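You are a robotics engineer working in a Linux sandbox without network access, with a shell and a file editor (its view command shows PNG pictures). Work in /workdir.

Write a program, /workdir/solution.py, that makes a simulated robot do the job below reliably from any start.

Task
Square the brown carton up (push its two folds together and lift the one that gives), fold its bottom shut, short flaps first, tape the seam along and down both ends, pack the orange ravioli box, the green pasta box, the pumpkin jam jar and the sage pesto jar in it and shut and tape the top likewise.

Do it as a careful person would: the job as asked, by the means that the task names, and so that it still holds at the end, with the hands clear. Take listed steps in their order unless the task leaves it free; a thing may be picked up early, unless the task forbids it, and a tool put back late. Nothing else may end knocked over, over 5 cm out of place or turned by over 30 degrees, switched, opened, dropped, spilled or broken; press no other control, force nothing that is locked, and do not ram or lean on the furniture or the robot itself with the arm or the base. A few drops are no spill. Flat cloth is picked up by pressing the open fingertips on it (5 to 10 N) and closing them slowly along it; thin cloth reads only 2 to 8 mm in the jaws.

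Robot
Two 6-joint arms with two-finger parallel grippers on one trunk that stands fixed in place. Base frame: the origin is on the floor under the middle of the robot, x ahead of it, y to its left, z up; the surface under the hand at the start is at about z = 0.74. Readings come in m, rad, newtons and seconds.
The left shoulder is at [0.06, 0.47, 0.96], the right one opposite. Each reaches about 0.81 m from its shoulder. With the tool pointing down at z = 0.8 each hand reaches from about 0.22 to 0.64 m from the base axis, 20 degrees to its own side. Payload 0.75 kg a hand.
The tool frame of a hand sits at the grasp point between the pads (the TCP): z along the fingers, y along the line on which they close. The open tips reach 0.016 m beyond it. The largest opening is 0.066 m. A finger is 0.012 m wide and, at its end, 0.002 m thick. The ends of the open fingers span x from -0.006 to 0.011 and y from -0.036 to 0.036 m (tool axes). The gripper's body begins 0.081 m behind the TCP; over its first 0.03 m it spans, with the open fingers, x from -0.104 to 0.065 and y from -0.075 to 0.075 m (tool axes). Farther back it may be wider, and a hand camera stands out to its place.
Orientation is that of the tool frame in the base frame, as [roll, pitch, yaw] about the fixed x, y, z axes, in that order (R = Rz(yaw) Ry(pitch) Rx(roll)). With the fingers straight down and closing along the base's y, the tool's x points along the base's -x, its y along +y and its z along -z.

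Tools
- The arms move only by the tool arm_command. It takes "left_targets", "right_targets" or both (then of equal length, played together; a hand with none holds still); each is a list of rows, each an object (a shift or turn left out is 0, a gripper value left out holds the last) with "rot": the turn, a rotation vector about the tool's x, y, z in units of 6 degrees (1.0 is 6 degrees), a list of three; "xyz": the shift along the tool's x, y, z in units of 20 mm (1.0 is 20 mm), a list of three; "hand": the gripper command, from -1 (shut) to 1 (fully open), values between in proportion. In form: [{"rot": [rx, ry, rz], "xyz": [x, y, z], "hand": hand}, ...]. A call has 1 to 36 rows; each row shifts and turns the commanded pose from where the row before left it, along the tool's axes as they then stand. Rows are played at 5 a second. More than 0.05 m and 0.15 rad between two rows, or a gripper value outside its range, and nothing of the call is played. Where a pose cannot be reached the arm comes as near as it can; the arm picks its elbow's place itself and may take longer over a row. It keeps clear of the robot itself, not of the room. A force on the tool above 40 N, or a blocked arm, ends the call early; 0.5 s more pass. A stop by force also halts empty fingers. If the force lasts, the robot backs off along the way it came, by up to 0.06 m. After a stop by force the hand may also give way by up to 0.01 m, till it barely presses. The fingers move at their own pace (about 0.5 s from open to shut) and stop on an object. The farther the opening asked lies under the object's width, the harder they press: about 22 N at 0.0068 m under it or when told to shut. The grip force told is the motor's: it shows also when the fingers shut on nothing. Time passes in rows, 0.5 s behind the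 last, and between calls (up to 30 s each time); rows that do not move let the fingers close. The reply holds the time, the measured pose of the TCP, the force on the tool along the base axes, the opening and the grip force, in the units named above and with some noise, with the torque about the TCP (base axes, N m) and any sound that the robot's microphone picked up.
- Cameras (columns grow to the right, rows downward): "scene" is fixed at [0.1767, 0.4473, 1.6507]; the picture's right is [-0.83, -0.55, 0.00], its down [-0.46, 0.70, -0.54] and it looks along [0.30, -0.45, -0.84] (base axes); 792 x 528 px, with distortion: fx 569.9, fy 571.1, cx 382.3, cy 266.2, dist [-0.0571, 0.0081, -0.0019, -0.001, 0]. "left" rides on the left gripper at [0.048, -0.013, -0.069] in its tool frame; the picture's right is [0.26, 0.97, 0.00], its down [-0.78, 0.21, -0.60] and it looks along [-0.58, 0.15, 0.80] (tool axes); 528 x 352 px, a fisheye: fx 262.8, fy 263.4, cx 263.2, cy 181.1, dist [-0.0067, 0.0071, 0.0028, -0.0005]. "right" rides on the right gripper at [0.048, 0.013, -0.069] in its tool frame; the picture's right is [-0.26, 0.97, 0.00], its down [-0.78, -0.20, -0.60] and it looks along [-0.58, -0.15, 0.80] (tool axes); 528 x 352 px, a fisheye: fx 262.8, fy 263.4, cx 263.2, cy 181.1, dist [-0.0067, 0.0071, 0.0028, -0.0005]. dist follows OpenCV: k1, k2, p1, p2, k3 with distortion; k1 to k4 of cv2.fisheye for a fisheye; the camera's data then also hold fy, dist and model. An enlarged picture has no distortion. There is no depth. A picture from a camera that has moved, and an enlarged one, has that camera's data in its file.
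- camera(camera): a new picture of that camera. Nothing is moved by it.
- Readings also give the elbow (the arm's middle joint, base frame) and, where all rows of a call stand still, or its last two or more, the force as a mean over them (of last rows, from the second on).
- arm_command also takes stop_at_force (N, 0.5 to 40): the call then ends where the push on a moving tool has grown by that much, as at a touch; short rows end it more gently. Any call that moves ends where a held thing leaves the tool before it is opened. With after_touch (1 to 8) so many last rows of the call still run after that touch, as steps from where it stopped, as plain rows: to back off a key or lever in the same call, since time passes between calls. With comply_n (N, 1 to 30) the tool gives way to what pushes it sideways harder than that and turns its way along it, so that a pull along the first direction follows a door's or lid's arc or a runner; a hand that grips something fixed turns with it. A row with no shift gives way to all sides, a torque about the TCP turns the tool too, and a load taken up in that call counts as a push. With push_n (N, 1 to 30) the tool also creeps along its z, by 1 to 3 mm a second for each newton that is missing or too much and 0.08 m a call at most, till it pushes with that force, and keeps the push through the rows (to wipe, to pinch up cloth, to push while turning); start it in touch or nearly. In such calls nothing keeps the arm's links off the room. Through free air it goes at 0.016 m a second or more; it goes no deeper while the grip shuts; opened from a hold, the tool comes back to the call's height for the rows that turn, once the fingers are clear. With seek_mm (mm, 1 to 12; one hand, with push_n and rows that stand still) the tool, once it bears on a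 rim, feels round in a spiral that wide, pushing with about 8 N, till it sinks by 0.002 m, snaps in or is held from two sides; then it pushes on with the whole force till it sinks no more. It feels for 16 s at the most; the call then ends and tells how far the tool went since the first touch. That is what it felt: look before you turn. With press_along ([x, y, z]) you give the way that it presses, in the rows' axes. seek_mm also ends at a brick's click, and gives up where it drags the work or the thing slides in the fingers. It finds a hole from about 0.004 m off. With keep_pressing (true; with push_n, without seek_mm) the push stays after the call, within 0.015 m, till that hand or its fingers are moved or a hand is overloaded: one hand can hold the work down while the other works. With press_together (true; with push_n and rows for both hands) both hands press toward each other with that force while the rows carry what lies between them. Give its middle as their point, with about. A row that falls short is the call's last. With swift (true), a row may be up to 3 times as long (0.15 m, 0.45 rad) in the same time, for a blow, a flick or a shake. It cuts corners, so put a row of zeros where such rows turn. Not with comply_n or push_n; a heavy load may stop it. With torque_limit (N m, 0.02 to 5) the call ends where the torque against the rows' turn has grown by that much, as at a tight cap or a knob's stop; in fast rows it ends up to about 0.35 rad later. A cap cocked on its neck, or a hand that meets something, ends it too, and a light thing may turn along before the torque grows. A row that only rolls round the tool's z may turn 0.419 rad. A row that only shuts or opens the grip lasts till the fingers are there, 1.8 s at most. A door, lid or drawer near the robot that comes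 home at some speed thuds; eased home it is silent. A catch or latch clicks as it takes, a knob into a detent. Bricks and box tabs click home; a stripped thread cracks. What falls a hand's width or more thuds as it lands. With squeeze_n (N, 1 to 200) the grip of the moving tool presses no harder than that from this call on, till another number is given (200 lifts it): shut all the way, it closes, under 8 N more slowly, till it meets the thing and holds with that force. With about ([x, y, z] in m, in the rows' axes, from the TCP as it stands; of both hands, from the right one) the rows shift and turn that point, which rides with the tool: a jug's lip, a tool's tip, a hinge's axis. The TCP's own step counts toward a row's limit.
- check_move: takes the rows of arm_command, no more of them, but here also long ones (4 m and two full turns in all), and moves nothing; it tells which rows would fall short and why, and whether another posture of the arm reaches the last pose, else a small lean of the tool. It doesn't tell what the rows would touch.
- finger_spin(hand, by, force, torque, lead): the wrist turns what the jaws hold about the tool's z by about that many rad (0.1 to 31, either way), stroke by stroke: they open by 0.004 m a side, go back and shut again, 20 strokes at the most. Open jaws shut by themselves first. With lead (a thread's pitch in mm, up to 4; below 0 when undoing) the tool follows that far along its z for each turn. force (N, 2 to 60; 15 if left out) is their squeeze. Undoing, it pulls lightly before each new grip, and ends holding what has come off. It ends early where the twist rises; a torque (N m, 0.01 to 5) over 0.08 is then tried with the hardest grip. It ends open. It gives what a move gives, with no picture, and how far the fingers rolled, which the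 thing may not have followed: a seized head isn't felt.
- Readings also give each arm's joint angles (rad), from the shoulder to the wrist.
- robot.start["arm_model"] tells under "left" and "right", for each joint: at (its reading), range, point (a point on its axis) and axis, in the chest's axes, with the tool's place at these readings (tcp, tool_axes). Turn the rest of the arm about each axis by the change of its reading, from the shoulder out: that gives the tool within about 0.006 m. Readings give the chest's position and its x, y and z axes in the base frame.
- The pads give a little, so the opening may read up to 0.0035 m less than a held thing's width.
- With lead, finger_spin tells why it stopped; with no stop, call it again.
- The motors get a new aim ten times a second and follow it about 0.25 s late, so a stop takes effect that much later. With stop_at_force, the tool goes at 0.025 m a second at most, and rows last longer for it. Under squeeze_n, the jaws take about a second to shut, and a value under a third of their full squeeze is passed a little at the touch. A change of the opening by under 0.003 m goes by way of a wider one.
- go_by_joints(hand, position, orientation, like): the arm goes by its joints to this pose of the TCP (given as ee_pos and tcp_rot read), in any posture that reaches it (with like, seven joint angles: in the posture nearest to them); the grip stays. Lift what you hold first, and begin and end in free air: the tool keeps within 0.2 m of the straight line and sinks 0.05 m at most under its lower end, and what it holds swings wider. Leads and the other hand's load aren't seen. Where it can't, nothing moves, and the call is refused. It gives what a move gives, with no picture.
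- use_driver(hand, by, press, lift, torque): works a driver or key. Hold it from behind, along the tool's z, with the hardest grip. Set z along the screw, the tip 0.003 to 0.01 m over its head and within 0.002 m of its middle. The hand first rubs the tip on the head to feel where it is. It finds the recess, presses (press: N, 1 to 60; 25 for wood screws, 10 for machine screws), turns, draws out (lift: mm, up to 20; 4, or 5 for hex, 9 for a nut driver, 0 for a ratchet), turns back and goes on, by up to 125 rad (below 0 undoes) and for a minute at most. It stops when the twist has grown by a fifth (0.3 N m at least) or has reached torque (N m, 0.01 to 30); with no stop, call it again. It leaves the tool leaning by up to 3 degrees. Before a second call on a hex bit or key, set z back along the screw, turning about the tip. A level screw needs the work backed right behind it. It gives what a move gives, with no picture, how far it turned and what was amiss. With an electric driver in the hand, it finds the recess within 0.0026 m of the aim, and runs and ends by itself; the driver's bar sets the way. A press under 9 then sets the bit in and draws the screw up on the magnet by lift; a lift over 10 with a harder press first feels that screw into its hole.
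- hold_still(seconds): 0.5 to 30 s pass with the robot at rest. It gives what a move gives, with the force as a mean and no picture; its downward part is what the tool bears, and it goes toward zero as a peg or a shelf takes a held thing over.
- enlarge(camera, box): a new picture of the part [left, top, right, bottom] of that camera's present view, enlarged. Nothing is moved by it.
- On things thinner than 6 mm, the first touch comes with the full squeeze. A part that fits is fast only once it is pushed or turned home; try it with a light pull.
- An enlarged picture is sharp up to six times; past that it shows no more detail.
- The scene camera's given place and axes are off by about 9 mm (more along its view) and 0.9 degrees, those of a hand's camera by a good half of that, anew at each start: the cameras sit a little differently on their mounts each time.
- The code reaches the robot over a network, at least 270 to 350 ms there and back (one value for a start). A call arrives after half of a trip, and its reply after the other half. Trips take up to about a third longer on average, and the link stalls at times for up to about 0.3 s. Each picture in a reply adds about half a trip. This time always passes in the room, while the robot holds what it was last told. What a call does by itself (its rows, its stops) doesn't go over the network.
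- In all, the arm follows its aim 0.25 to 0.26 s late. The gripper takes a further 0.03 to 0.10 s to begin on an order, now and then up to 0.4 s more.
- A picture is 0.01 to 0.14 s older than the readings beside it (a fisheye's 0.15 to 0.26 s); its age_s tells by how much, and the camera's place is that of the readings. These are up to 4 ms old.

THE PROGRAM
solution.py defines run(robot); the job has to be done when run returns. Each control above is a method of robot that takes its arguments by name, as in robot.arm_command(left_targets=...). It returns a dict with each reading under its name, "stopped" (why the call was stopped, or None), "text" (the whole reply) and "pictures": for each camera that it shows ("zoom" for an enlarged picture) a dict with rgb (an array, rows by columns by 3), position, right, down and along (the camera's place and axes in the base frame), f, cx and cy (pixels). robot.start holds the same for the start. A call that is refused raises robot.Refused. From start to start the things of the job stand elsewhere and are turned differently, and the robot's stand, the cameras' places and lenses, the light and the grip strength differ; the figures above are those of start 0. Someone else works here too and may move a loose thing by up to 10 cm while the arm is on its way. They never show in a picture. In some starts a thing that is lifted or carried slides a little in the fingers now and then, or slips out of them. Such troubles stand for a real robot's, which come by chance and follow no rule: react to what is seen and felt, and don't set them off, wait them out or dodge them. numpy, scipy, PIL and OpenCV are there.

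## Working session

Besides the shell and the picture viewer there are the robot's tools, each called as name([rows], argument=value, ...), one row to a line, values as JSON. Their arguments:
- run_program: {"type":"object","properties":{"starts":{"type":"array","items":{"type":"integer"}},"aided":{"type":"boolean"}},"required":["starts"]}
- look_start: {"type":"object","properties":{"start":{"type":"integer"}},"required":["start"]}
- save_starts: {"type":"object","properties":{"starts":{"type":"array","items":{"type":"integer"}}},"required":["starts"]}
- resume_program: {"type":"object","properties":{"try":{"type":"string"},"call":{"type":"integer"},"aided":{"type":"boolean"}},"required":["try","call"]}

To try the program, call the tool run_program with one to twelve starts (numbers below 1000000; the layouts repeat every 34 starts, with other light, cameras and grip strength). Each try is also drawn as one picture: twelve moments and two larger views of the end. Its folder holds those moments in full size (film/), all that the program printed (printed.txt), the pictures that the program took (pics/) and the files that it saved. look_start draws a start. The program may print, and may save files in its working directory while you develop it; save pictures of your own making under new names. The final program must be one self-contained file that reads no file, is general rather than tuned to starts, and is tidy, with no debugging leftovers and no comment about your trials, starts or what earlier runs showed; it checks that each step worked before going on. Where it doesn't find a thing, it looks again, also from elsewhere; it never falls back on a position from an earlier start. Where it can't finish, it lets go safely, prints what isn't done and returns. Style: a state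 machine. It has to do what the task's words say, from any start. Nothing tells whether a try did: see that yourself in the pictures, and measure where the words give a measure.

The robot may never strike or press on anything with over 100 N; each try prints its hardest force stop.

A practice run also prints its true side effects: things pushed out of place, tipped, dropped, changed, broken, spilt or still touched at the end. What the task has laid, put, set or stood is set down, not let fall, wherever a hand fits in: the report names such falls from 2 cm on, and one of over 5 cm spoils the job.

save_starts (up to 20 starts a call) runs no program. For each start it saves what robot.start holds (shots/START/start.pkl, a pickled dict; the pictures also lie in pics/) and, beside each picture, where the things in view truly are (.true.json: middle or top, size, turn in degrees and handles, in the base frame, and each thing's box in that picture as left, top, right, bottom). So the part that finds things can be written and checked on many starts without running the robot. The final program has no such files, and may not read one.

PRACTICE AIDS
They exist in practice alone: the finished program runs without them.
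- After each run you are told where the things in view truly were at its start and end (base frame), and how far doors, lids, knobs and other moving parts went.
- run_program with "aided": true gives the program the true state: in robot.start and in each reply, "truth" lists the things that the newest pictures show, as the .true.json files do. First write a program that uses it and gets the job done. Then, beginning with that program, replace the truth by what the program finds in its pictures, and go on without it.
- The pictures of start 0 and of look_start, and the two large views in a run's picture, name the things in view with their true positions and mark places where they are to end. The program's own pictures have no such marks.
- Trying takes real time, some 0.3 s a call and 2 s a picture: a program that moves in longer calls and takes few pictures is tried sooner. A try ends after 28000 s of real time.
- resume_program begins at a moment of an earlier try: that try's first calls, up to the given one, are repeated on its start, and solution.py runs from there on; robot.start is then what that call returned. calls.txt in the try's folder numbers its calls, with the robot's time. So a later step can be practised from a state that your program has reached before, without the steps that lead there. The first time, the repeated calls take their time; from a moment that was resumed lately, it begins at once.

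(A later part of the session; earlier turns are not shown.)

View /workdir/runs/036_start14/film.png

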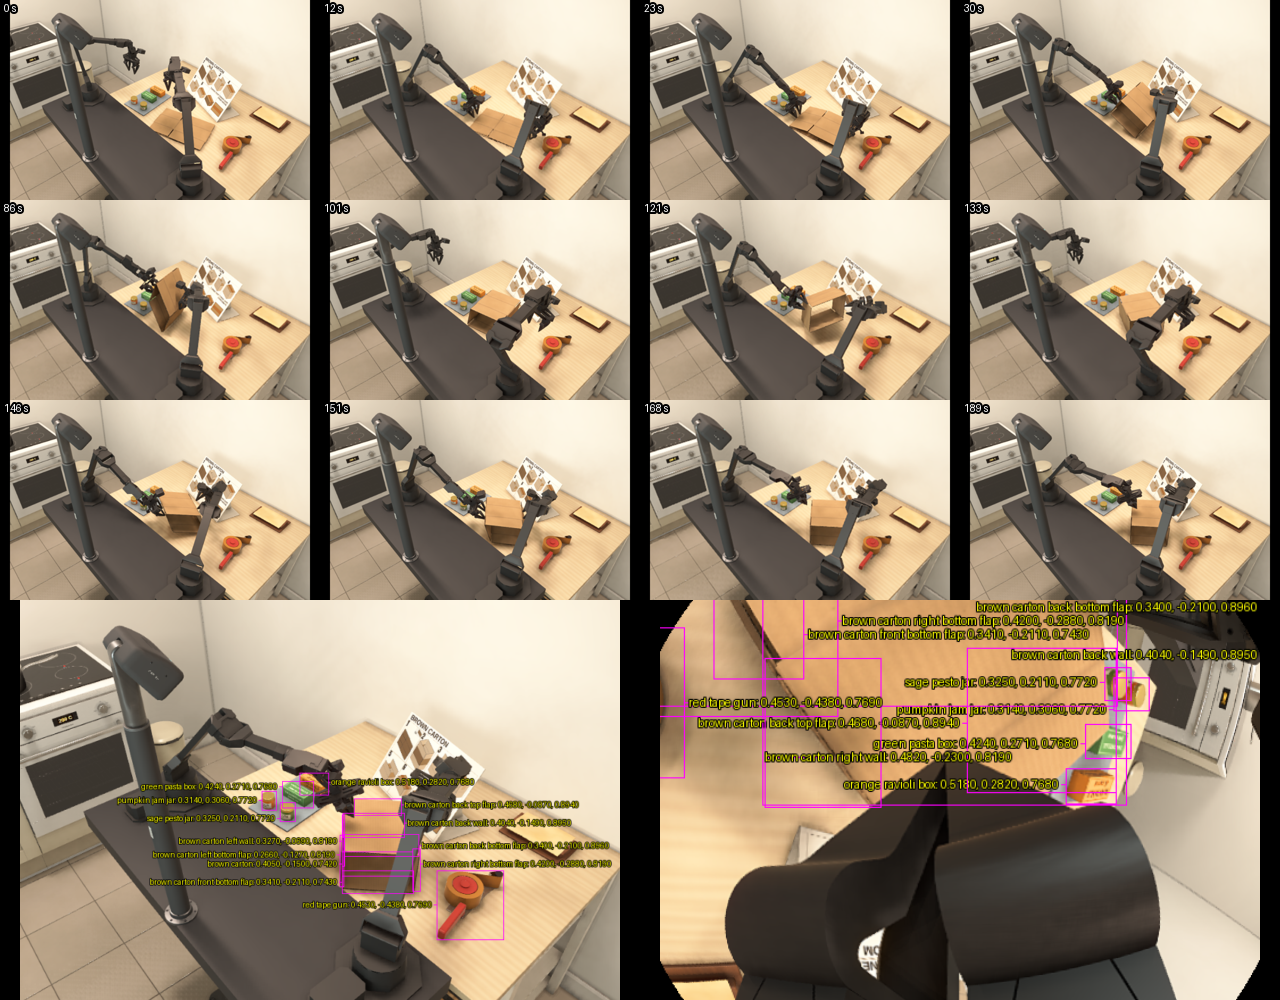

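```bash
cd /workdir && ls && wc -l src/* dev/* mk
```

```text
__pycache__
dev
mk
pics
runs
shots
solution.py
src
start0
tmp
  386 src/a_base.py
  102 src/c_moves.py
  286 src/d_job.py
   78 dev/aid.py
   15 dev/e1.py
    7 dev/e10.py
   34 dev/e11.py
    8 dev/e12.py
   15 dev/e13.py
   24 dev/e14.py
    4 dev/e15.py
   19 dev/e16.py
   13 dev/e17.py
    9 dev/e18.py
    8 dev/e19.py
   15 dev/e2.py
   10 dev/e20.py
   17 dev/e21.py
   15 dev/e3.py
   11 dev/e4.py
   15 dev/e5.py
   10 dev/e6.py
   20 dev/e7.py
   40 dev/e8.py
   22 dev/e9.py
   27 dev/erect.py
   51 dev/fake.py
   10 dev/fake_eyes.py
   53 dev/flap.py
   23 dev/gun.py
   23 dev/lay.py
  196 dev/lib0.py
   11 dev/mont.py
   14 dev/ortho.py
   13 dev/reachgun.py
   22 dev/truth_eyes.py
   16 mk
 1642 total
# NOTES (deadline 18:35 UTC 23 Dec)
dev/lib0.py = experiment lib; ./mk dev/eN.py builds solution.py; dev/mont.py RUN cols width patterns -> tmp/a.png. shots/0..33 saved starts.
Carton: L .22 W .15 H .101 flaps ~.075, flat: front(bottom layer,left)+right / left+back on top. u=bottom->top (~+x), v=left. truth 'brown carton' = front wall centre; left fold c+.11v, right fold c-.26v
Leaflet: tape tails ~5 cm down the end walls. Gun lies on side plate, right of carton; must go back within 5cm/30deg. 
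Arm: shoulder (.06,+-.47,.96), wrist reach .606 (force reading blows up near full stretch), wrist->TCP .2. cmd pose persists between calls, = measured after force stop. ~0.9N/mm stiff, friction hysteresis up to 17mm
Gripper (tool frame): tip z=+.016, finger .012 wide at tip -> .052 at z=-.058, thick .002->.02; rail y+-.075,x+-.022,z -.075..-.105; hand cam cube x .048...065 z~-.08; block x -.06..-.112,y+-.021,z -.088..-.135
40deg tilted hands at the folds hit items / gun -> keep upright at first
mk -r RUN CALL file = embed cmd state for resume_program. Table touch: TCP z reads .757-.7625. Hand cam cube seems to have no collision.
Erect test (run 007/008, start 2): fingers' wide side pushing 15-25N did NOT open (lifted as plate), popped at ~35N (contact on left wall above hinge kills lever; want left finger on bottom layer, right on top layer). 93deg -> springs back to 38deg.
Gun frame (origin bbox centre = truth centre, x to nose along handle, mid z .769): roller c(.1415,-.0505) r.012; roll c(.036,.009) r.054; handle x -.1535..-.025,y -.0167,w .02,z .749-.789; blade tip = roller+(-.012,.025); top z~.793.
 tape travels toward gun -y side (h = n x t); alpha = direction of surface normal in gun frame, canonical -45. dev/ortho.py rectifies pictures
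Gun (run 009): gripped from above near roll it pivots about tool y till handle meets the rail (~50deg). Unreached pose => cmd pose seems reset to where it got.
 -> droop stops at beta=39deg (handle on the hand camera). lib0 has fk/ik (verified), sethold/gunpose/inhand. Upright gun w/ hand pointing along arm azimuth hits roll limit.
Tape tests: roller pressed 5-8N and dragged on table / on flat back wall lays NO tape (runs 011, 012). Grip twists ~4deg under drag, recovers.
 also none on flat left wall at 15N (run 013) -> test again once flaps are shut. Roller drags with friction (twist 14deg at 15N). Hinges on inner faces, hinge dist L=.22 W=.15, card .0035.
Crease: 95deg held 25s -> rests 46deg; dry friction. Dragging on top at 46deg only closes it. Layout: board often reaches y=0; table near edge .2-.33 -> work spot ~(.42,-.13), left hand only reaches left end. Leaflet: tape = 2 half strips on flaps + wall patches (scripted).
Rail in lean plane (25deg) lands on jars 11cm away (46N spike). Near items: rail parallel to fold, lean<=25. Long thinking costs real time (check date).
```

```bash
cd /workdir && cat src/a_base.py
```

```text
"""Erect a flat carton, tape its bottom, pack four goods into it and tape its top.

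The file has four parts: geometry, the arms, the eyes, and the job's state machine.
Lengths are in metres and forces in newtons; joint angles are in radians, all others in degrees.
"""
import cv2
import numpy as np
from scipy.optimize import least_squares
from scipy.spatial.transform import Rotation

# ------------------------------------------------------------------------------------ geometry

X, Y, Z = np.eye(3)
NONE = np.zeros(3)
TABLE = 0.74

LENGTH, WIDTH, HEIGHT, FLAP, CARD = 0.22, 0.15, 0.101, 0.075, 0.0035
LYING = TABLE + WIDTH / 2 + CARD            # height of the carton's middle: on a long wall,
ON_FLAPS = TABLE + FLAP + HEIGHT / 2        # on its open top flaps,
UPRIGHT = TABLE + CARD + HEIGHT / 2         # on its shut bottom


class Trouble(Exception):
    """A step did not work."""


def sin(degrees):
    return np.sin(np.radians(degrees))


def cos(degrees):
    return np.cos(np.radians(degrees))


def norm(vector):
    return np.linalg.norm(vector, axis=-1)


def unit(vector):
    return np.asarray(vector, float) / norm(vector)


def level(vector):
    return np.array([vector[0], vector[1], 0.0])


def at_height(point, z):
    return np.array([point[0], point[1], z])


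def heading(vector):
    return np.degrees(np.arctan2(vector[1], vector[0]))


def wrap(angle, period=360):
    return (angle + period / 2) % period - period / 2


def mix(a, b, s):
    return a + (b - a) * s


def ramp(s, begin, end):
    """0 up to begin, 1 from end on, linear between."""
    return float(np.clip((s - begin) / (end - begin), 0, 1))


def rotation(vector):
    return cv2.Rodrigues(np.asarray(vector, float))[0]


def turn(axis, degrees):
    return rotation(unit(axis) * np.radians(degrees))


def turn_between(a, b):
    """Rotation vector, in the axes a, that takes them to the axes b."""
    return Rotation.from_matrix(a.T @ b).as_rotvec()


def tool_axes(along, camera_side):
    along = unit(along)
    x = unit(camera_side - along * (along @ camera_side))
    return np.column_stack([x, np.cross(along, x), along])


def leaning(side, degrees):
    """Tool axes with the wrist leant from upright toward side, the camera under it."""
    return tool_axes(-Z * cos(degrees) - side * sin(degrees), side * cos(degrees) - Z * sin(degrees))


class Place:
    """Middle and heading of a thing: u is its level axis at that heading, v the one to its left."""

    def __init__(self, middle, yaw):
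        self.middle = np.array(middle, float)
        self.yaw = float(yaw)
        self.axes = turn(Z, yaw)
        self.u, self.v = self.axes[:, 0], self.axes[:, 1]

    def point(self, u=0.0, v=0.0, up=0.0):
        return self.middle + self.axes @ [u, v, up]

    def local(self, point):
        return (point - self.middle) @ self.axes

    def toward(self, other, s):
        return Place(mix(self.middle, other.middle, s), mix(self.yaw, other.yaw, s))

    def near(self, other, distance, degrees):
        return norm(level(self.middle - other.middle)) < distance and abs(self.yaw - other.yaw) < degrees


# ---------------------------------------------------------------------------------------- arms

TIP = np.array([0, 0, 0.016])               # the fingertips, in the tool's axes
OPEN = 0.066
WRIST = 0.1997                              # from the wrist to the TCP
FOREARM = 0.3
LONGEST = 0.586                             # from the shoulder to the wrist, short of a straight arm
UPPER_ARM = np.array([0.06, 0, 0.3])
LOW = np.array([-3.054, -1.815, 0.035, -3.054, -1.8326, -3.054])
HIGH = np.array([3.054, 1.2217, 3.107, 3.054, 2.199, 3.054])
STIFFNESS = np.array([170, 265, 227, 75, 37, 15.0])                 # N m for each radian of lag
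FRICTION = np.array([0.003, 0.015, 0.008, 0.003, 0.005, 0.005])     # lag of a moving joint
FLANGE = turn(Y, -90) @ np.diag([-1.0, 1, -1])
FAST, EASY, SLOW = 0.04, 0.018, 0.007       # paces: the way made in one row


class Aim:
    """Where a hand's working point is to be, how the tool is turned, the force to put out, and the opening."""

    def __init__(self, point, axes, force=NONE, opening=None):
        self.point, self.axes, self.force = np.array(point, float), axes, np.array(force, float)
        self.opening = opening

    def moved(self, shift, force=NONE):
        return Aim(self.point + shift, self.axes, force, self.opening)

    def opened(self, opening):
        return Aim(self.point, self.axes, self.force, opening)

    def toward(self, other, s):
        axes = self.axes @ rotation(turn_between(self.axes, other.axes) * s)
        return Aim(mix(self.point, other.point, s), axes, mix(self.force, other.force, s), other.opening)


class Arm:
    """One arm: its kinematics, its readings, and what it was last told."""

    def __init__(self, name):
        self.name = name
        self.side = 1 if name == "left" else -1
        self.shoulder = np.array([0.06, 0.47 * self.side, 0.96])
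        self.work = TIP                     # the point that aims refer to, in the tool's axes
        self.sag = np.zeros(6)              # lag of the joints that is not friction
        self.drag = np.zeros(6)             # the way each joint last moved, -1 to 1

    def read(self, reply):
        self.tcp = np.array(reply[self.name + "_ee_pos"])
        self.axes = Rotation.from_euler("xyz", reply[self.name + "_tcp_rot"]).as_matrix()
        self.joints = np.delete(reply[self.name + "_joint angles"], 2)
        self.force = np.array(reply[self.name + "_force"])
        self.opening = reply[self.name + "_grip_width"]

    @property
    def point(self):
        return self.tcp + self.axes @ self.work

    def restart(self):
        """Take the measured pose as the commanded one, as the robot does after a stop."""
        self.sent = (self.tcp, self.axes)
        self.planned = self.joints
        self.aim = Aim(self.point, self.axes)

    def work_at(self, point):
        self.aim = self.aim.moved(self.aim.axes @ (point - self.work), self.aim.force)
        self.work = point

    def chain(self, q):
        """TCP, tool axes, elbow, wrist and the six joint axes at the joint angles q."""
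        base = rotation(-self.side * q[0] * Z)
        elbow = self.shoulder + base @ rotation(q[1] * Y) @ UPPER_ARM
        fore = base @ rotation((q[1] + q[2] - np.pi / 2) * Y)
        wrist = elbow + FOREARM * fore[:, 0]
        rolled = fore @ rotation(-self.side * q[3] * X)
        axes = rolled @ rotation(q[4] * Y) @ rotation(-self.side * q[5] * X) @ FLANGE
        hinges = [-self.side * Z, base[:, 1], base[:, 1], -self.side * fore[:, 0], rolled[:, 1],
                  -self.side * axes[:, 2]]
        return wrist + WRIST * axes[:, 2], axes, elbow, wrist, hinges

    def aim_at(self, q):
        tcp, axes = self.chain(q)[:2]
        return Aim(tcp + axes @ self.work, axes)

    def to_wrist(self, aim):
        return aim.point - aim.axes @ (self.work + WRIST * Z) - self.shoulder

    def stretch(self, aim):
        """Distance of the wrist from the shoulder."""
        return norm(self.to_wrist(aim))

    def eased(self, aim):
        """The aim with the wrist leant toward the shoulder as far as the arm's length demands."""
        for _ in range(30):
            wrist = self.to_wrist(aim)
            if norm(wrist) < LONGEST:
                break
            axes = turn(np.cross(aim.point - self.shoulder, wrist), 1) @ aim.axes
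            aim = Aim(aim.point, axes, aim.force, aim.opening)
        return aim

    def postures(self, aim):
        """The joint angles for an aim, with the wrist bent either way."""
        aim = self.eased(aim)
        wrist = self.to_wrist(aim)
        upper = norm(UPPER_ARM)
        span = min(norm(wrist), upper + FOREARM - 0.006)
        azimuth = np.arctan2(wrist[1], wrist[0])
        rise = np.arctan2(wrist[2], norm(wrist[:2]))
        up = rise + np.arccos((upper ** 2 + span ** 2 - FOREARM ** 2) / (2 * upper * span))
        shoulder = np.pi / 2 - up - np.arctan2(UPPER_ARM[0], UPPER_ARM[2])
        pitch = np.arctan2(upper * np.sin(up) - span * np.sin(rise), span * np.cos(rise) - upper * np.cos(up))
        hand = (rotation(azimuth * Z) @ rotation(pitch * Y)).T @ aim.axes @ FLANGE.T
        twist, roll = np.arctan2(hand[1, 0], -hand[2, 0]), np.arctan2(hand[0, 1], hand[0, 2])
        bend = np.arccos(np.clip(hand[0, 0], -1, 1))
        return [np.array([-self.side * azimuth, shoulder, pitch - shoulder + np.pi / 2,
                          -self.side * wrap(twist + flip, 2 * np.pi), sign * bend,
                          -self.side * wrap(roll + flip, 2 * np.pi)]) for flip, sign in ((0, 1), (np.pi, -1))]

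    def solve(self, aim, near):
        both = [near + wrap(q - near, 2 * np.pi) for q in self.postures(aim)]
        return min(both, key=lambda q: np.abs(q - near).sum())

    def track(self, aims, q):
        """Joint angles along a row of aims, beginning near q."""
        path = []
        for aim in aims:
            q = self.solve(aim, q)
            path.append(q)

    def entry(self, aims):
        """The posture at the first aim from which the others can be followed inside the joints' ranges."""
        def room(q):
            path = self.track(aims, q)
            return min((path - LOW).min(), (HIGH - path).min(), 0.15) + 0.01 * (q[4] > 0)
        return max(self.postures(aims[0]), key=room)

    def jacobian(self, q):
        """How the working point shifts and the tool turns with each joint."""
        tcp, axes, elbow, wrist, hinges = self.chain(q)
        levers = tcp + axes @ self.work - np.array([self.shoulder, self.shoulder, elbow, wrist, wrist, wrist])
        return np.hstack([np.cross(hinges, levers), hinges]).T

    def row(self, q, aim):
        """The next row toward the joint angles q, led by the arm's lag and by the force of the aim."""
        self.drag = np.clip(self.drag + (q - self.planned) / 0.004, -1, 1)
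        self.planned, self.aim = q, aim
        led = q + self.sag + FRICTION * self.drag + aim.force @ self.jacobian(q)[:3] / STIFFNESS
        tcp, axes = self.chain(np.clip(led, LOW + 0.01, HIGH - 0.01))[:2]
        shift, spin = self.sent[1].T @ (tcp - self.sent[0]), turn_between(self.sent[1], axes)
        share = 1 / max(1, norm(shift) / 0.049, norm(spin) / 0.148)
        self.sent = (self.sent[0] + self.sent[1] @ shift * share, self.sent[1] @ rotation(spin * share))
        row = {"xyz": (shift * share / 0.02).tolist(), "rot": (np.degrees(spin * share) / 6).tolist()}
        if aim.opening is not None:
            row["hand"] = float(np.clip(2 * aim.opening / OPEN - 1, -1, 1))
        return row

    def learn(self, gain):
        """Lead the joints further by what the arm fell short of its plan."""
        goal, weights = self.aim_at(self.planned), np.array([1, 1, 1, 0.2, 0.2, 0.2])
        miss = weights * np.concatenate([goal.point - self.point, self.axes @ turn_between(self.axes, goal.axes)])
        slope = weights[:, None] * self.jacobian(self.planned)
        step = np.linalg.solve(slope.T @ slope + 0.02 ** 2 * np.eye(6), slope.T @ miss)
        self.sag = np.clip(self.sag + gain * step, -0.1, 0.1)


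class Rig:
    """Both arms, moved along paths. Where a pair is taken it is (left, right), None for a hand at rest."""

    def __init__(self, robot):
        self.robot = robot
        self.arms = self.left, self.right = Arm("left"), Arm("right")
        self.sounds = ""
        for arm in self.arms:
            arm.read(robot.start)
            arm.restart()

    def call(self, control, **arguments):
        reply = getattr(self.robot, control)(**arguments)
        if "left_ee_pos" in reply:
            for arm in self.arms:
                arm.read(reply)
        self.sounds += "".join(line for line in reply["text"].splitlines() if line.startswith("heard"))
        return reply

    def wait(self, seconds):
        parts = int(np.ceil(seconds / 30))
        for _ in range(parts):
            self.call("hold_still", seconds=max(0.5, seconds / parts))

    def play(self, paths, learn=0.0, **options):
        """Play rows of (joint angles, aim) for the arms in paths; False if the robot stopped early."""
        for first in range(0, max(map(len, paths.values())), 36):
            targets = {arm.name + "_targets": [arm.row(*step) for step in path[first:first + 36]]
                       for arm, path in paths.items()}
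            reply = self.call("arm_command", **targets, **options)
            if reply["stopped"] or "out of reach" in reply["text"]:
                for arm in paths:
                    arm.restart()
                return False
        for arm in paths:
            arm.learn(learn)
        return True

    @staticmethod
    def timing(path, pace):
        """The values of s at which to take rows from path(s), a pair of aims for s from 0 to 1."""
        marks = np.linspace(0, 1, 25)
        pairs = [path(s) for s in marks]
        costs = [max(max(norm(b.point - a.point) + norm(b.force - a.force) * 0.0012,
                         norm(turn_between(a.axes, b.axes)) * max(0.2, pace / 0.13))
                     for a, b in zip(*two) if a) for two in zip(pairs, pairs[1:])]
        spent = np.concatenate([[0], np.cumsum(costs) + 1e-9 * marks[1:]])
        return np.interp(np.linspace(0, spent[-1], max(2, int(np.ceil(spent[-1] / pace))) + 1)[1:], spent, marks)

    def follow(self, path, pace=EASY, **options):
        """Move along path(s), a pair of aims for s from 0 to 1."""
        pairs = [path(s) for s in self.timing(path, pace)]
        return self.play({arm: list(zip(arm.track(aims, arm.planned), aims))
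                          for arm, aims in zip(self.arms, zip(*pairs)) if aims[0]}, **options)

    def insist(self, path, parts, pace=EASY, learn=0.7, **options):
        """Follow a path in parts, leading the arms further after each by what a load held them back."""
        return all(self.follow(lambda s: path((part + s) / parts), pace, learn=learn, **options)
                   for part in range(parts))

    def go(self, *pairs, pace=EASY, **options):
        """Move in straight lines through pairs of aims."""
        stops = [[arm.aim if aim else None for arm, aim in zip(self.arms, pairs[0])], *pairs]

        def path(s):
            leg = min(int(s * len(pairs)), len(pairs) - 1)
            return [a and a.toward(b, s * len(pairs) - leg) for a, b in zip(stops[leg], stops[leg + 1])]
        return self.follow(path, pace, **options)

    def reach(self, *pairs, within=0.003, **options):
        """Move through free air, and make up for what is missing at the end."""
        done = self.go(*pairs, learn=1.0, **options)
        for _ in range(2):
            if done and any(aim and norm(arm.point - aim.point) > within for arm, aim in zip(self.arms, pairs[-1])):
                done = self.go(pairs[-1], learn=0.7)
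        return done

    def swing(self, postures, openings=(None, None)):
        """Move through free air by the joints, to a pair of postures."""
        for arm, q in zip(self.arms, postures):
            if q is not None and q[4] * arm.planned[4] < 0:
                self.flip_wrist(arm, q)
        moves = [(arm, arm.planned, q, opening) for arm, q, opening in zip(self.arms, postures, openings)
                 if q is not None]
        marks = self.timing(lambda s: [arm.aim_at(mix(begin, end, s)) for arm, begin, end, _ in moves], FAST)
        return self.play({arm: [(q, arm.aim_at(q).opened(opening)) for q in mix(begin, end, marks[:, None])]
                          for arm, begin, end, opening in moves}, learn=1.0)

    def flip_wrist(self, arm, q):
        tcp, axes = arm.chain(q)[:2]
        self.call("go_by_joints", hand=arm.name, position=tcp.tolist(), like=np.insert(q, 2, 0).tolist(),
                  orientation=Rotation.from_matrix(axes).as_euler("xyz").tolist())
        arm.restart()
        arm.sent = (tcp, axes)

    def enter(self, *pairs):
        """Swing to the first of some pairs of aims, in postures from which the others can be followed."""
        return self.swing([arm.entry(aims) if aims[0] else None for arm, aims in zip(self.arms, zip(*pairs))],
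                          [aim and aim.opening for aim in pairs[0]])

    def grip(self, arm, opening, rows=4, **options):
        return self.play({arm: [(arm.planned, arm.aim.opened(opening))] * rows}, **options)

    def rise(self, z, arms=None, **options):
        """Lift the hands straight up till their working points are no lower than z."""
        pair = [arm.aim.moved(Z * (z - arm.aim.point[2])) if arm in (arms or self.arms) and arm.aim.point[2] < z - 0.005
                else None for arm in self.arms]
        return not any(pair) or self.go(pair, pace=FAST, learn=1.0, **options)
```

```bash
cd /workdir && cat src/c_moves.py src/d_job.py
```

```text
# ------------------------------------------------------------------------------- hands on the carton

CLEAR = 1.03                                # fingertips this high pass over everything on the table
SQUEEZE = 12
HALF = LENGTH / 2 + CARD                    # from the carton's middle to the outside of an end wall


def lifted(pair, height):
    return [aim and aim.moved(Z * height) for aim in pair]


def raised(pair, z=CLEAR):
    return [aim and aim.moved(Z * max(0, z - aim.point[2])) for aim in pair]


def samples(path, count=12):
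    return [path(s) for s in np.linspace(0, 1, count + 1)]


def diagonal(angle):
    """Distance between the two folds of the flat carton when its corners have opened to an angle."""
    return np.sqrt(LENGTH ** 2 + WIDTH ** 2 + 2 * LENGTH * WIDTH * cos(angle))


def on_folds(fold, v, angle, tilt, force):
    """Both hands on the folds of a carton opened to an angle, its left fold lifted by a tilt."""
    slope = angle - tilt
    left = fold + Z * (LENGTH * sin(tilt) + 0.008 * ramp(angle, 40, 90))
    right = at_height(fold - v * (LENGTH * cos(tilt) + WIDTH * cos(slope) + 0.011),
                      TABLE + CARD + WIDTH * sin(slope) - mix(0.006, 0.014, ramp(angle, 10, 60)))
    push = unit(left - right) * force
    return (Aim(left, leaning(v, max(19, slope - 33)), -push, 0.04),
            Aim(right, leaning(-v, max(15, tilt - 30)), push, 0.04))


def clamp(middle, frame, tilts, gap=0.0, force=0.0, dip=0.0, opening=0.05):
    """Both hands against the end walls.

    The frame's columns are the line of the two fingertips, the carton's long axis, and the side
    toward which the wrists are tilted. A dip turns the hands about one fingertip.
    """
    line, axis, back = frame.T
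    pair = []
    for side, tilt in zip((1, -1), tilts):
        axes = tool_axes(-side * axis * cos(tilt) - back * sin(tilt), -back)
        point = middle + side * axis * (HALF + gap + 0.006 * abs(sin(tilt)))
        pivot, dipped = point - line * opening / 2, turn(side * back, dip)
        pair.append(Aim(pivot + dipped @ (point - pivot), dipped @ axes, -side * axis * force, opening))
    return pair


def on_flap(hinge, inward, angle, radius, off):
    """A point off the outer face of a flap that is folded inward from upright by an angle."""
    return hinge + radius * (Z * cos(angle) + inward * sin(angle)) + off * (Z * sin(angle) - inward * cos(angle))


def on_short_flaps(box, angle, off, radius=0.04):
    pair = []
    for side in (1, -1):
        lean = mix(30, 17, ramp(angle, 90, 145))
        axes = tool_axes(-Z * cos(lean) - side * box.v * sin(lean) + 0.15 * box.u, -box.u)
        hinge = box.point(0.008, side * LENGTH / 2, HEIGHT / 2 - CARD)
        pair.append(Aim(on_flap(hinge, -side * box.v, angle, radius, off), axes, opening=0.0))
    return pair


def on_long_flaps(box, angle, off):
    """One left fingertip on the far flap, and opposite it both right fingertips on the near one."""
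    radius = mix(0.06, 0.05, ramp(angle, 30, 90))
    far = box.point(WIDTH / 2 + 0.034, mix(0.015, 0.035, ramp(angle, 60, 90)), HEIGHT / 2)
    near = box.point(-WIDTH / 2, 0.015, HEIGHT / 2)
    return (Aim(on_flap(far, -box.u, angle, radius, off), leaning(box.v, 50), opening=OPEN),
            Aim(on_flap(near, box.u, angle, radius, off), leaning(-box.u, 43), opening=OPEN))


def astride_seam(box, angle, off, force=0.0):
    """The left fingertips on both long flaps, near the left end of the seam."""
    radius = 0.052
    point = box.point(0, 0.07, HEIGHT / 2 + radius * cos(angle) + off)
    return Aim(point, leaning(box.v, 42), -Z * force, min(OPEN, WIDTH - 2 * radius * sin(angle))), None


def beside_seam(box, off, force=0.0):
    """The shut left fingers on the far flap, leant out of the tape gun's way."""
    point = box.point(0.052, 0.02, HEIGHT / 2 + CARD + off)
    return Aim(point, leaning(turn(Z, 50) @ box.u, 50), -Z * force, 0.0), None


class Hold:
    """How the tape gun sits in the right hand: its axes and its roller's middle, in the tool's axes."""

    def __init__(self, axes, roller):
        self.axes, self.roller = axes, np.array(roller, float)

    def aim(self, box, along, up, rake, push=0.0, lift=0.0):
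        """The roller over the seam, up from the carton's top; the handle is raked forward by an angle."""
        nose = -Z * cos(rake) - box.v * sin(rake)
        gun = np.column_stack([nose, np.cross(-box.u, nose), -box.u])
        point = box.point(0, along, HEIGHT / 2 + CARD + up)
        return None, Aim(point, gun @ self.axes.T, box.v * push + Z * lift)


# ----------------------------------------------------------------------------------------- the job

ROLLER = 0.012
GUN_GRIP = np.array([-0.05, -0.0167, 0])    # on the handle, in the gun's axes
GUN_ROLLER = np.array([0.1415, -0.0505, 0])


class Job:
    """The state machine. Each state is a method that returns the name of the next one."""

    def __init__(self, robot):
        self.rig = Rig(robot)
        self.left, self.right = self.rig.arms
        self.eyes = Eyes(self.rig)
        self.state = "survey"
        self.box = None

    def step(self):
        self.state = getattr(self, self.state)()

    def park(self):
        self.rig.rise(CLEAR)
        self.rig.enter([Aim([0.27, 0.42 * arm.side, 1.05], leaning(-X, 0), opening=OPEN) for arm in self.rig.arms])

    def work_place(self, z):
        return Place(at_height(self.spot, z), 45)

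    # Squaring the carton up

    def survey(self):
        self.park()
        self.flat = self.eyes.flat_carton()
        self.board = self.eyes.board()
        self.gun = None
        self.edge = self.eyes.table_edge(self.flat)
        self.spot = choose_spot(self.flat, self.board, self.edge)
        return "draw_near"

    def draw_near(self):
        """Slide the flat carton to where the left hand reaches its fold with ease."""
        rig, flat = self.rig, self.flat
        goal = choose_flat_place(self.left, flat, self.board, self.edge)
        self.note("goal", goal.middle - flat.middle, goal.yaw - flat.yaw)
        if not flat.near(goal, 0.005, 1):
            def press(place, up, force=0.0):
                return None, Aim(place.point(0, -0.02, 0.011 + up), leaning(-place.u, 12), -Z * force, OPEN)
            rig.enter(press(flat, 0.15))
            rig.reach(press(flat, 0.015), pace=0.025)
            rig.go(press(flat, 0), press(flat, 0, 9), pace=SLOW)
            rig.follow(lambda s: press(flat.toward(goal, s), 0, 9), SLOW)
            rig.go(press(goal, 0.03), learn=1.0)
            self.park()
            self.flat = self.eyes.flat_carton()
            self.note("missed", self.flat.middle - goal.middle, self.flat.yaw - goal.yaw)
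        return "square_up"

    def square_up(self):
        rig, flat = self.rig, self.flat
        axes = leaning(flat.v, 19), leaning(-flat.v, 15)
        beside = [Aim(flat.point(0, side * (0.185 + gap), 0.012), hand, opening=0.04)
                  for side, gap, hand in zip((1, -1), (0.014, 0.018), axes)]
        rig.enter(raised(beside, 0.92), beside)
        rig.reach(lifted(beside, 0.02), beside, pace=0.025)
        rig.go([aim.moved(-0.012 * Z, -3 * Z) for aim in beside], pace=SLOW)
        left, right = self.left.point, self.right.point + 0.002 * Z
        right = right + flat.v * ((left - right) @ flat.v - 0.378)
        rig.go((Aim(left, axes[0], -2 * Z), Aim(right, axes[1], 3 * flat.v)), pace=SLOW)
        rig.go((Aim(left, axes[0], -17 * flat.v - 2 * Z), Aim(right, axes[1], 19 * flat.v)), pace=SLOW)
        left, right = self.left.point, self.right.point
        span = (left - right) @ flat.v
        self.note("span", span)
        for height in (0.02, 0.04, 0.06, 0.08, 0.1):
            point = right + Z * height + flat.v * (span - np.sqrt(span ** 2 - height ** 2))
            push = unit(left - point)
            rig.go((Aim(left, axes[0], -17 * push - 2 * Z), Aim(point, axes[1], 19 * push)), pace=0.004)
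            given = span - norm(self.left.point - self.right.point)
            self.note("given", given, self.right.point[2] - right[2], self.left.force, self.right.force)
            if given > 0.006:
                break
        else:
            raise Trouble("the carton did not open")
        angle = np.interp(given, 0.37 - diagonal(np.arange(90)), np.arange(90))
        fold = at_height(self.left.point, left[2])

        def opening(s):
            now = mix(angle, 140, s)
            return on_folds(fold, flat.v, now, 55 * ramp(now, 50, 140), mix(12, 3, ramp(now, 10, 40)))
        rig.follow(lambda s: opening(0.6 * s), 0.012)
        self.note("mid")
        rig.insist(lambda s: opening(0.6 + 0.4 * s), 2, 0.012, learn=0.5)
        self.note("deep", norm(self.left.point - self.right.point))
        rig.wait(50)
        rig.follow(lambda s: on_folds(fold, flat.v, mix(140, 99, s), mix(55, 14, s), 2 * (1 - s)), 0.012)
        self.note("back")
        rig.go((self.left.aim.moved(0.012 * flat.v - 0.01 * Z), self.right.aim.moved(-0.03 * flat.v)), pace=0.005)
        rig.go((self.left.aim.moved(0.04 * flat.v + 0.04 * Z), self.right.aim.moved(-0.04 * flat.v + 0.04 * Z)),
               learn=1.0)
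        self.box = Place(at_height(fold - flat.v * (HALF + 0.004), LYING), flat.yaw)
        return "stand_up"

    def carry(self, path, count=1):
        """Take the carton between both hands along path(s, gap, force), and let it go."""
        rig = self.rig
        rig.rise(CLEAR)
        wide = path(0, 0.025, 0)
        rig.enter(raised(wide), wide, *samples(lambda s: path(s, 0, 0), 24))
        rig.reach(wide, path(0, 0.015, 0), pace=0.025)
        rig.go(path(0, -0.002, 0), path(0, -0.002, SQUEEZE), pace=SLOW)
        self.note("clamped", norm(self.left.point - self.right.point))
        rig.follow(lambda s: path(0.9 * s, -0.002, SQUEEZE))
        self.note("carried", norm(self.left.point - self.right.point))
        rig.follow(lambda s: path(0.9 + 0.1 * s, -0.002, SQUEEZE), SLOW)
        self.note("down", self.left.point, self.right.point)
        rig.go(path(1, 0, 0), path(1, 0.022, 0), pace=SLOW, learn=1.0)

    def stand_up(self):
        self.park()
        box, goal = self.eyes.carton(self.box), self.work_place(ON_FLAPS)
        high = Place(at_height(goal.middle, 0.925), 5)

        def path(s, gap, force):
            there, turned, down = ramp(s, 0.06, 0.25), ramp(s, 0.65, 0.88), ramp(s, 0.82, 1)
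            middle = at_height(mix(box.middle, high.middle, there),
                               mix(mix(box.middle[2], high.middle[2], ramp(s, 0, 0.25)), ON_FLAPS - 0.003, down))
            frame = turn(Z, mix(mix(box.yaw, high.yaw, there), goal.yaw, turned)) @ turn(Y, 90 * ramp(s, 0.35, 0.68))
            tilt = mix(50, 20, ramp(s, 0.22, 0.4))
            return clamp(middle, frame, (mix(tilt, 35, turned), mix(tilt, -15, turned)), gap, force, 22 * turned)
        self.carry(path)
        self.box = goal
        return "line_up"

    def shift(self, goal):
        """Move the standing carton to a goal, unless it stands there."""
        self.park()
        box = self.box = self.eyes.carton(self.box)
        if box.near(goal, 0.015, 6):
            return

        def path(s, gap, force):
            place = box.toward(goal, ramp(s, 0.1, 0.9))
            return clamp(place.point(up=0.012 * min(ramp(s, 0, 0.1), ramp(s, 1, 0.9))), place.axes, (45, 50), gap, force,
                         opening=OPEN)
        self.carry(path)
        self.park()
        self.box = self.eyes.carton(goal)

    def line_up(self):
        self.shift(self.work_place(self.box.middle[2]))
        return "fold_short_flaps"

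    # Shutting one end

    def fold_short_flaps(self):
        rig, box = self.rig, self.box
        deepest, seconds = (145, 10) if box.middle[2] > 0.83 else (132, 50)
        outside = on_short_flaps(box, 0, 0.028)
        rig.enter(raised(outside), outside, *samples(lambda s: on_short_flaps(box, deepest * s, 0)))
        rig.reach(outside, pace=0.025)
        rig.insist(lambda s: on_short_flaps(box, deepest * ramp(s, 0.1, 1), mix(0.028, 0.004, ramp(s, 0, 0.15))), 3, 0.009,
                   learn=0.6)
        self.note("bent")
        rig.wait(seconds)
        rig.follow(lambda s: on_short_flaps(box, mix(deepest, 80, s), 0.004 + 0.02 * s * s), 0.012, learn=1.0)
        return "fold_long_flaps"

    def fold_long_flaps(self):
        rig = self.rig
        self.park()
        box = self.box = self.eyes.carton(self.box)
        outside = on_long_flaps(box, 0, 0.028)
        rig.enter(raised(outside), outside, *samples(lambda s: on_long_flaps(box, 90 * s, 0)))
        rig.reach(outside, pace=0.025)
        rig.insist(lambda s: on_long_flaps(box, 90 * ramp(s, 0.1, 1), mix(0.028, 0.004, ramp(s, 0, 0.25))), 6, 0.009)
        self.note("folded")
        rig.wait(8)
        rig.follow(lambda s: on_long_flaps(box, mix(90, 45, s), 0.004 + 0.025 * s * s), 0.012, learn=1.0)
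        return "fetch_gun"

    def fetch_gun(self):
        rig, right = self.rig, self.right
        self.park()
        self.box = self.eyes.carton(self.box)
        gun = self.gun = self.eyes.gun()
        grip = Aim(gun.point(*GUN_GRIP) - Z * (TIP[2] + 0.001), leaning(gun.u, 0), opening=0.05)
        posture = right.postures(grip.moved(0.16 * Z))[0]
        posture[5] = min(posture[5] % (2 * np.pi), 3.0)
        rig.swing((None, posture), (None, 0.05))
        self.gun_grip = grip = Aim(grip.point, right.aim.axes, opening=0.05)
        rig.reach((None, grip.moved(0.05 * Z)), pace=0.025)
        rig.reach((None, grip))
        rig.grip(right, 0.0, 5)
        rig.go((None, grip.moved(0.26 * Z).opened(None)), learn=1.0)
        self.note("gun up", right.opening)
        return "hold_flaps"

    def hold_flaps(self):
        rig, box = self.rig, self.box
        above = astride_seam(box, 50, 0.02)
        rig.enter(raised(above), above, astride_seam(box, 90, 0))
        rig.reach(above)
        rig.insist(lambda s: astride_seam(box, mix(50, 90, ramp(s, 0.2, 1)), mix(0.02, 0.007, ramp(s, 0, 0.3))), 3, SLOW)
        rig.go(astride_seam(box, 90, 0.007, 8), pace=SLOW)
        return "tape_start"

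    def tape_start(self):
        rig, box = self.rig, self.box
        hold = self.hold = self.eyes.gun_in_hand()
        self.right.work_at(hold.roller)
        wall = -HALF - ROLLER
        rig.enter(hold.aim(box, wall - 0.06, 0.02, -15))
        hold = self.hold = self.eyes.gun_in_hand()
        self.right.work_at(hold.roller)
        rig.reach(hold.aim(box, wall - 0.03, -0.055, -20), hold.aim(box, wall - 0.015, -0.055, -20))
        rig.go(hold.aim(box, wall, -0.055, -20), hold.aim(box, wall, -0.055, -20, 7), pace=SLOW)
        self.note("on wall")
        rig.go(hold.aim(box, wall, -0.005, -20, 7, 4), hold.aim(box, wall, 0.03, -15, 2, 6),
               hold.aim(box, wall + 0.03, 0.03, -5, 5, 4), hold.aim(box, wall + 0.03, ROLLER, -5, 4, -6), pace=SLOW)
        self.note("on top")
        rig.go(hold.aim(box, -0.05, ROLLER, 0, 6, -6), hold.aim(box, -0.01, ROLLER, 0, 6, -6),
               hold.aim(box, -0.01, ROLLER, 0, 2, -6), pace=SLOW)
        return "hold_beside"

    def hold_beside(self):
        rig, box = self.rig, self.box
        rig.go((self.left.aim.moved(0.05 * Z), None), pace=0.012, learn=1.0)
        self.note("left off")
        rig.reach(beside_seam(box, 0.05), beside_seam(box, 0.015))
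        rig.go(beside_seam(box, 0.004), beside_seam(box, 0.004, 14), pace=SLOW)
        return "tape_end"

    def tape_end(self):
        rig, box, hold = self.rig, self.box, self.hold
        wall = HALF + ROLLER
        rig.go(hold.aim(box, 0.0, ROLLER, 3, 6, -6), hold.aim(box, 0.06, ROLLER, 20, 6, -6),
               hold.aim(box, 0.105, ROLLER, 42, 6, -6), pace=0.009)
        self.note("at end")
        rig.go(hold.aim(box, wall + 0.012, ROLLER, 50, 6, 0), hold.aim(box, wall + 0.012, -0.015, 52, 3, -4), pace=SLOW)
        self.note("round")
        rig.go(hold.aim(box, wall, -0.015, 52, -6, -4), hold.aim(box, wall, -0.06, 52, -6, -6), pace=SLOW)
        self.note("down")
        return "cut"

    def cut(self):
        rig, box, hold = self.rig, self.box, self.hold
        wall = HALF + ROLLER
        for rake in (40, 28, 16):
            rig.go(hold.aim(box, wall, -0.06, rake, -6, -6), pace=SLOW)
            self.note("rake", rake)
        rig.go(hold.aim(box, wall + 0.04, -0.05, 16), pace=SLOW)
        self.note("away")
        return "return_gun"


def outline(place, half_u, half_v):
    return np.array([place.point(a * half_u, b * half_v) for a, b in ((1, 1), (-1, 1), (-1, -1), (1, -1))])


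def gap_between(one, other):
    """Width of the widest strip along a side that parts two rectangles; below zero where they overlap."""
    normals = [unit(level(corners[0] - corners[k])) for corners in (one, other) for k in (1, 3)]
    return max(max((one @ n).min() - (other @ n).max(), (other @ n).min() - (one @ n).max()) for n in normals)


def choose_spot(flat, board, edge):
    """Where to work on the standing carton: off the board, on the table, and in reach of both hands."""
    def cost(spot):
        gap = gap_between(outline(Place(spot, 45), WIDTH / 2 + CARD, HALF), outline(board, 0.1, 0.15))
        return (norm(spot - [min(0.38, flat.middle[0] + 0.01), -0.13, TABLE]) + 10 * max(0, 0.02 - gap)
                + 5 * max(0, edge + 0.085 - spot[0]) + 3 * max(0, norm(spot[:2] - [0.06, 0.47]) - 0.7))
    return min((np.array([x, y, TABLE]) for x in np.arange(0.31, 0.415, 0.01) for y in np.arange(-0.2, -0.1, 0.01)),
               key=cost)


def choose_flat_place(left, flat, board, edge):
    """The nearest place for the flat carton at which its left fold is well within the left hand's reach."""
    def cost(place):
        gap = gap_between(outline(place, 0.126, 0.185), outline(board, 0.1, 0.15))
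        stretch = left.stretch(Aim(place.point(0, 0.19), leaning(place.v, 19)))
        return (norm(place.middle - flat.middle) + 0.002 * abs(place.yaw - flat.yaw) + 5 * max(0, stretch - 0.57)
                + 6 * max(0, 0.03 - gap) + 3 * max(0, edge + 0.07 - place.middle[0]))
    others = [Place(flat.middle + [x, y, 0], flat.yaw + yaw) for x in np.arange(-0.1, 0.001, 0.01)
              for y in np.arange(0, 0.061, 0.01) for yaw in (-8, 0, 8, 16)]
    best = min(others, key=cost)
    return best if cost(best) < cost(flat) - 0.04 else flat
```

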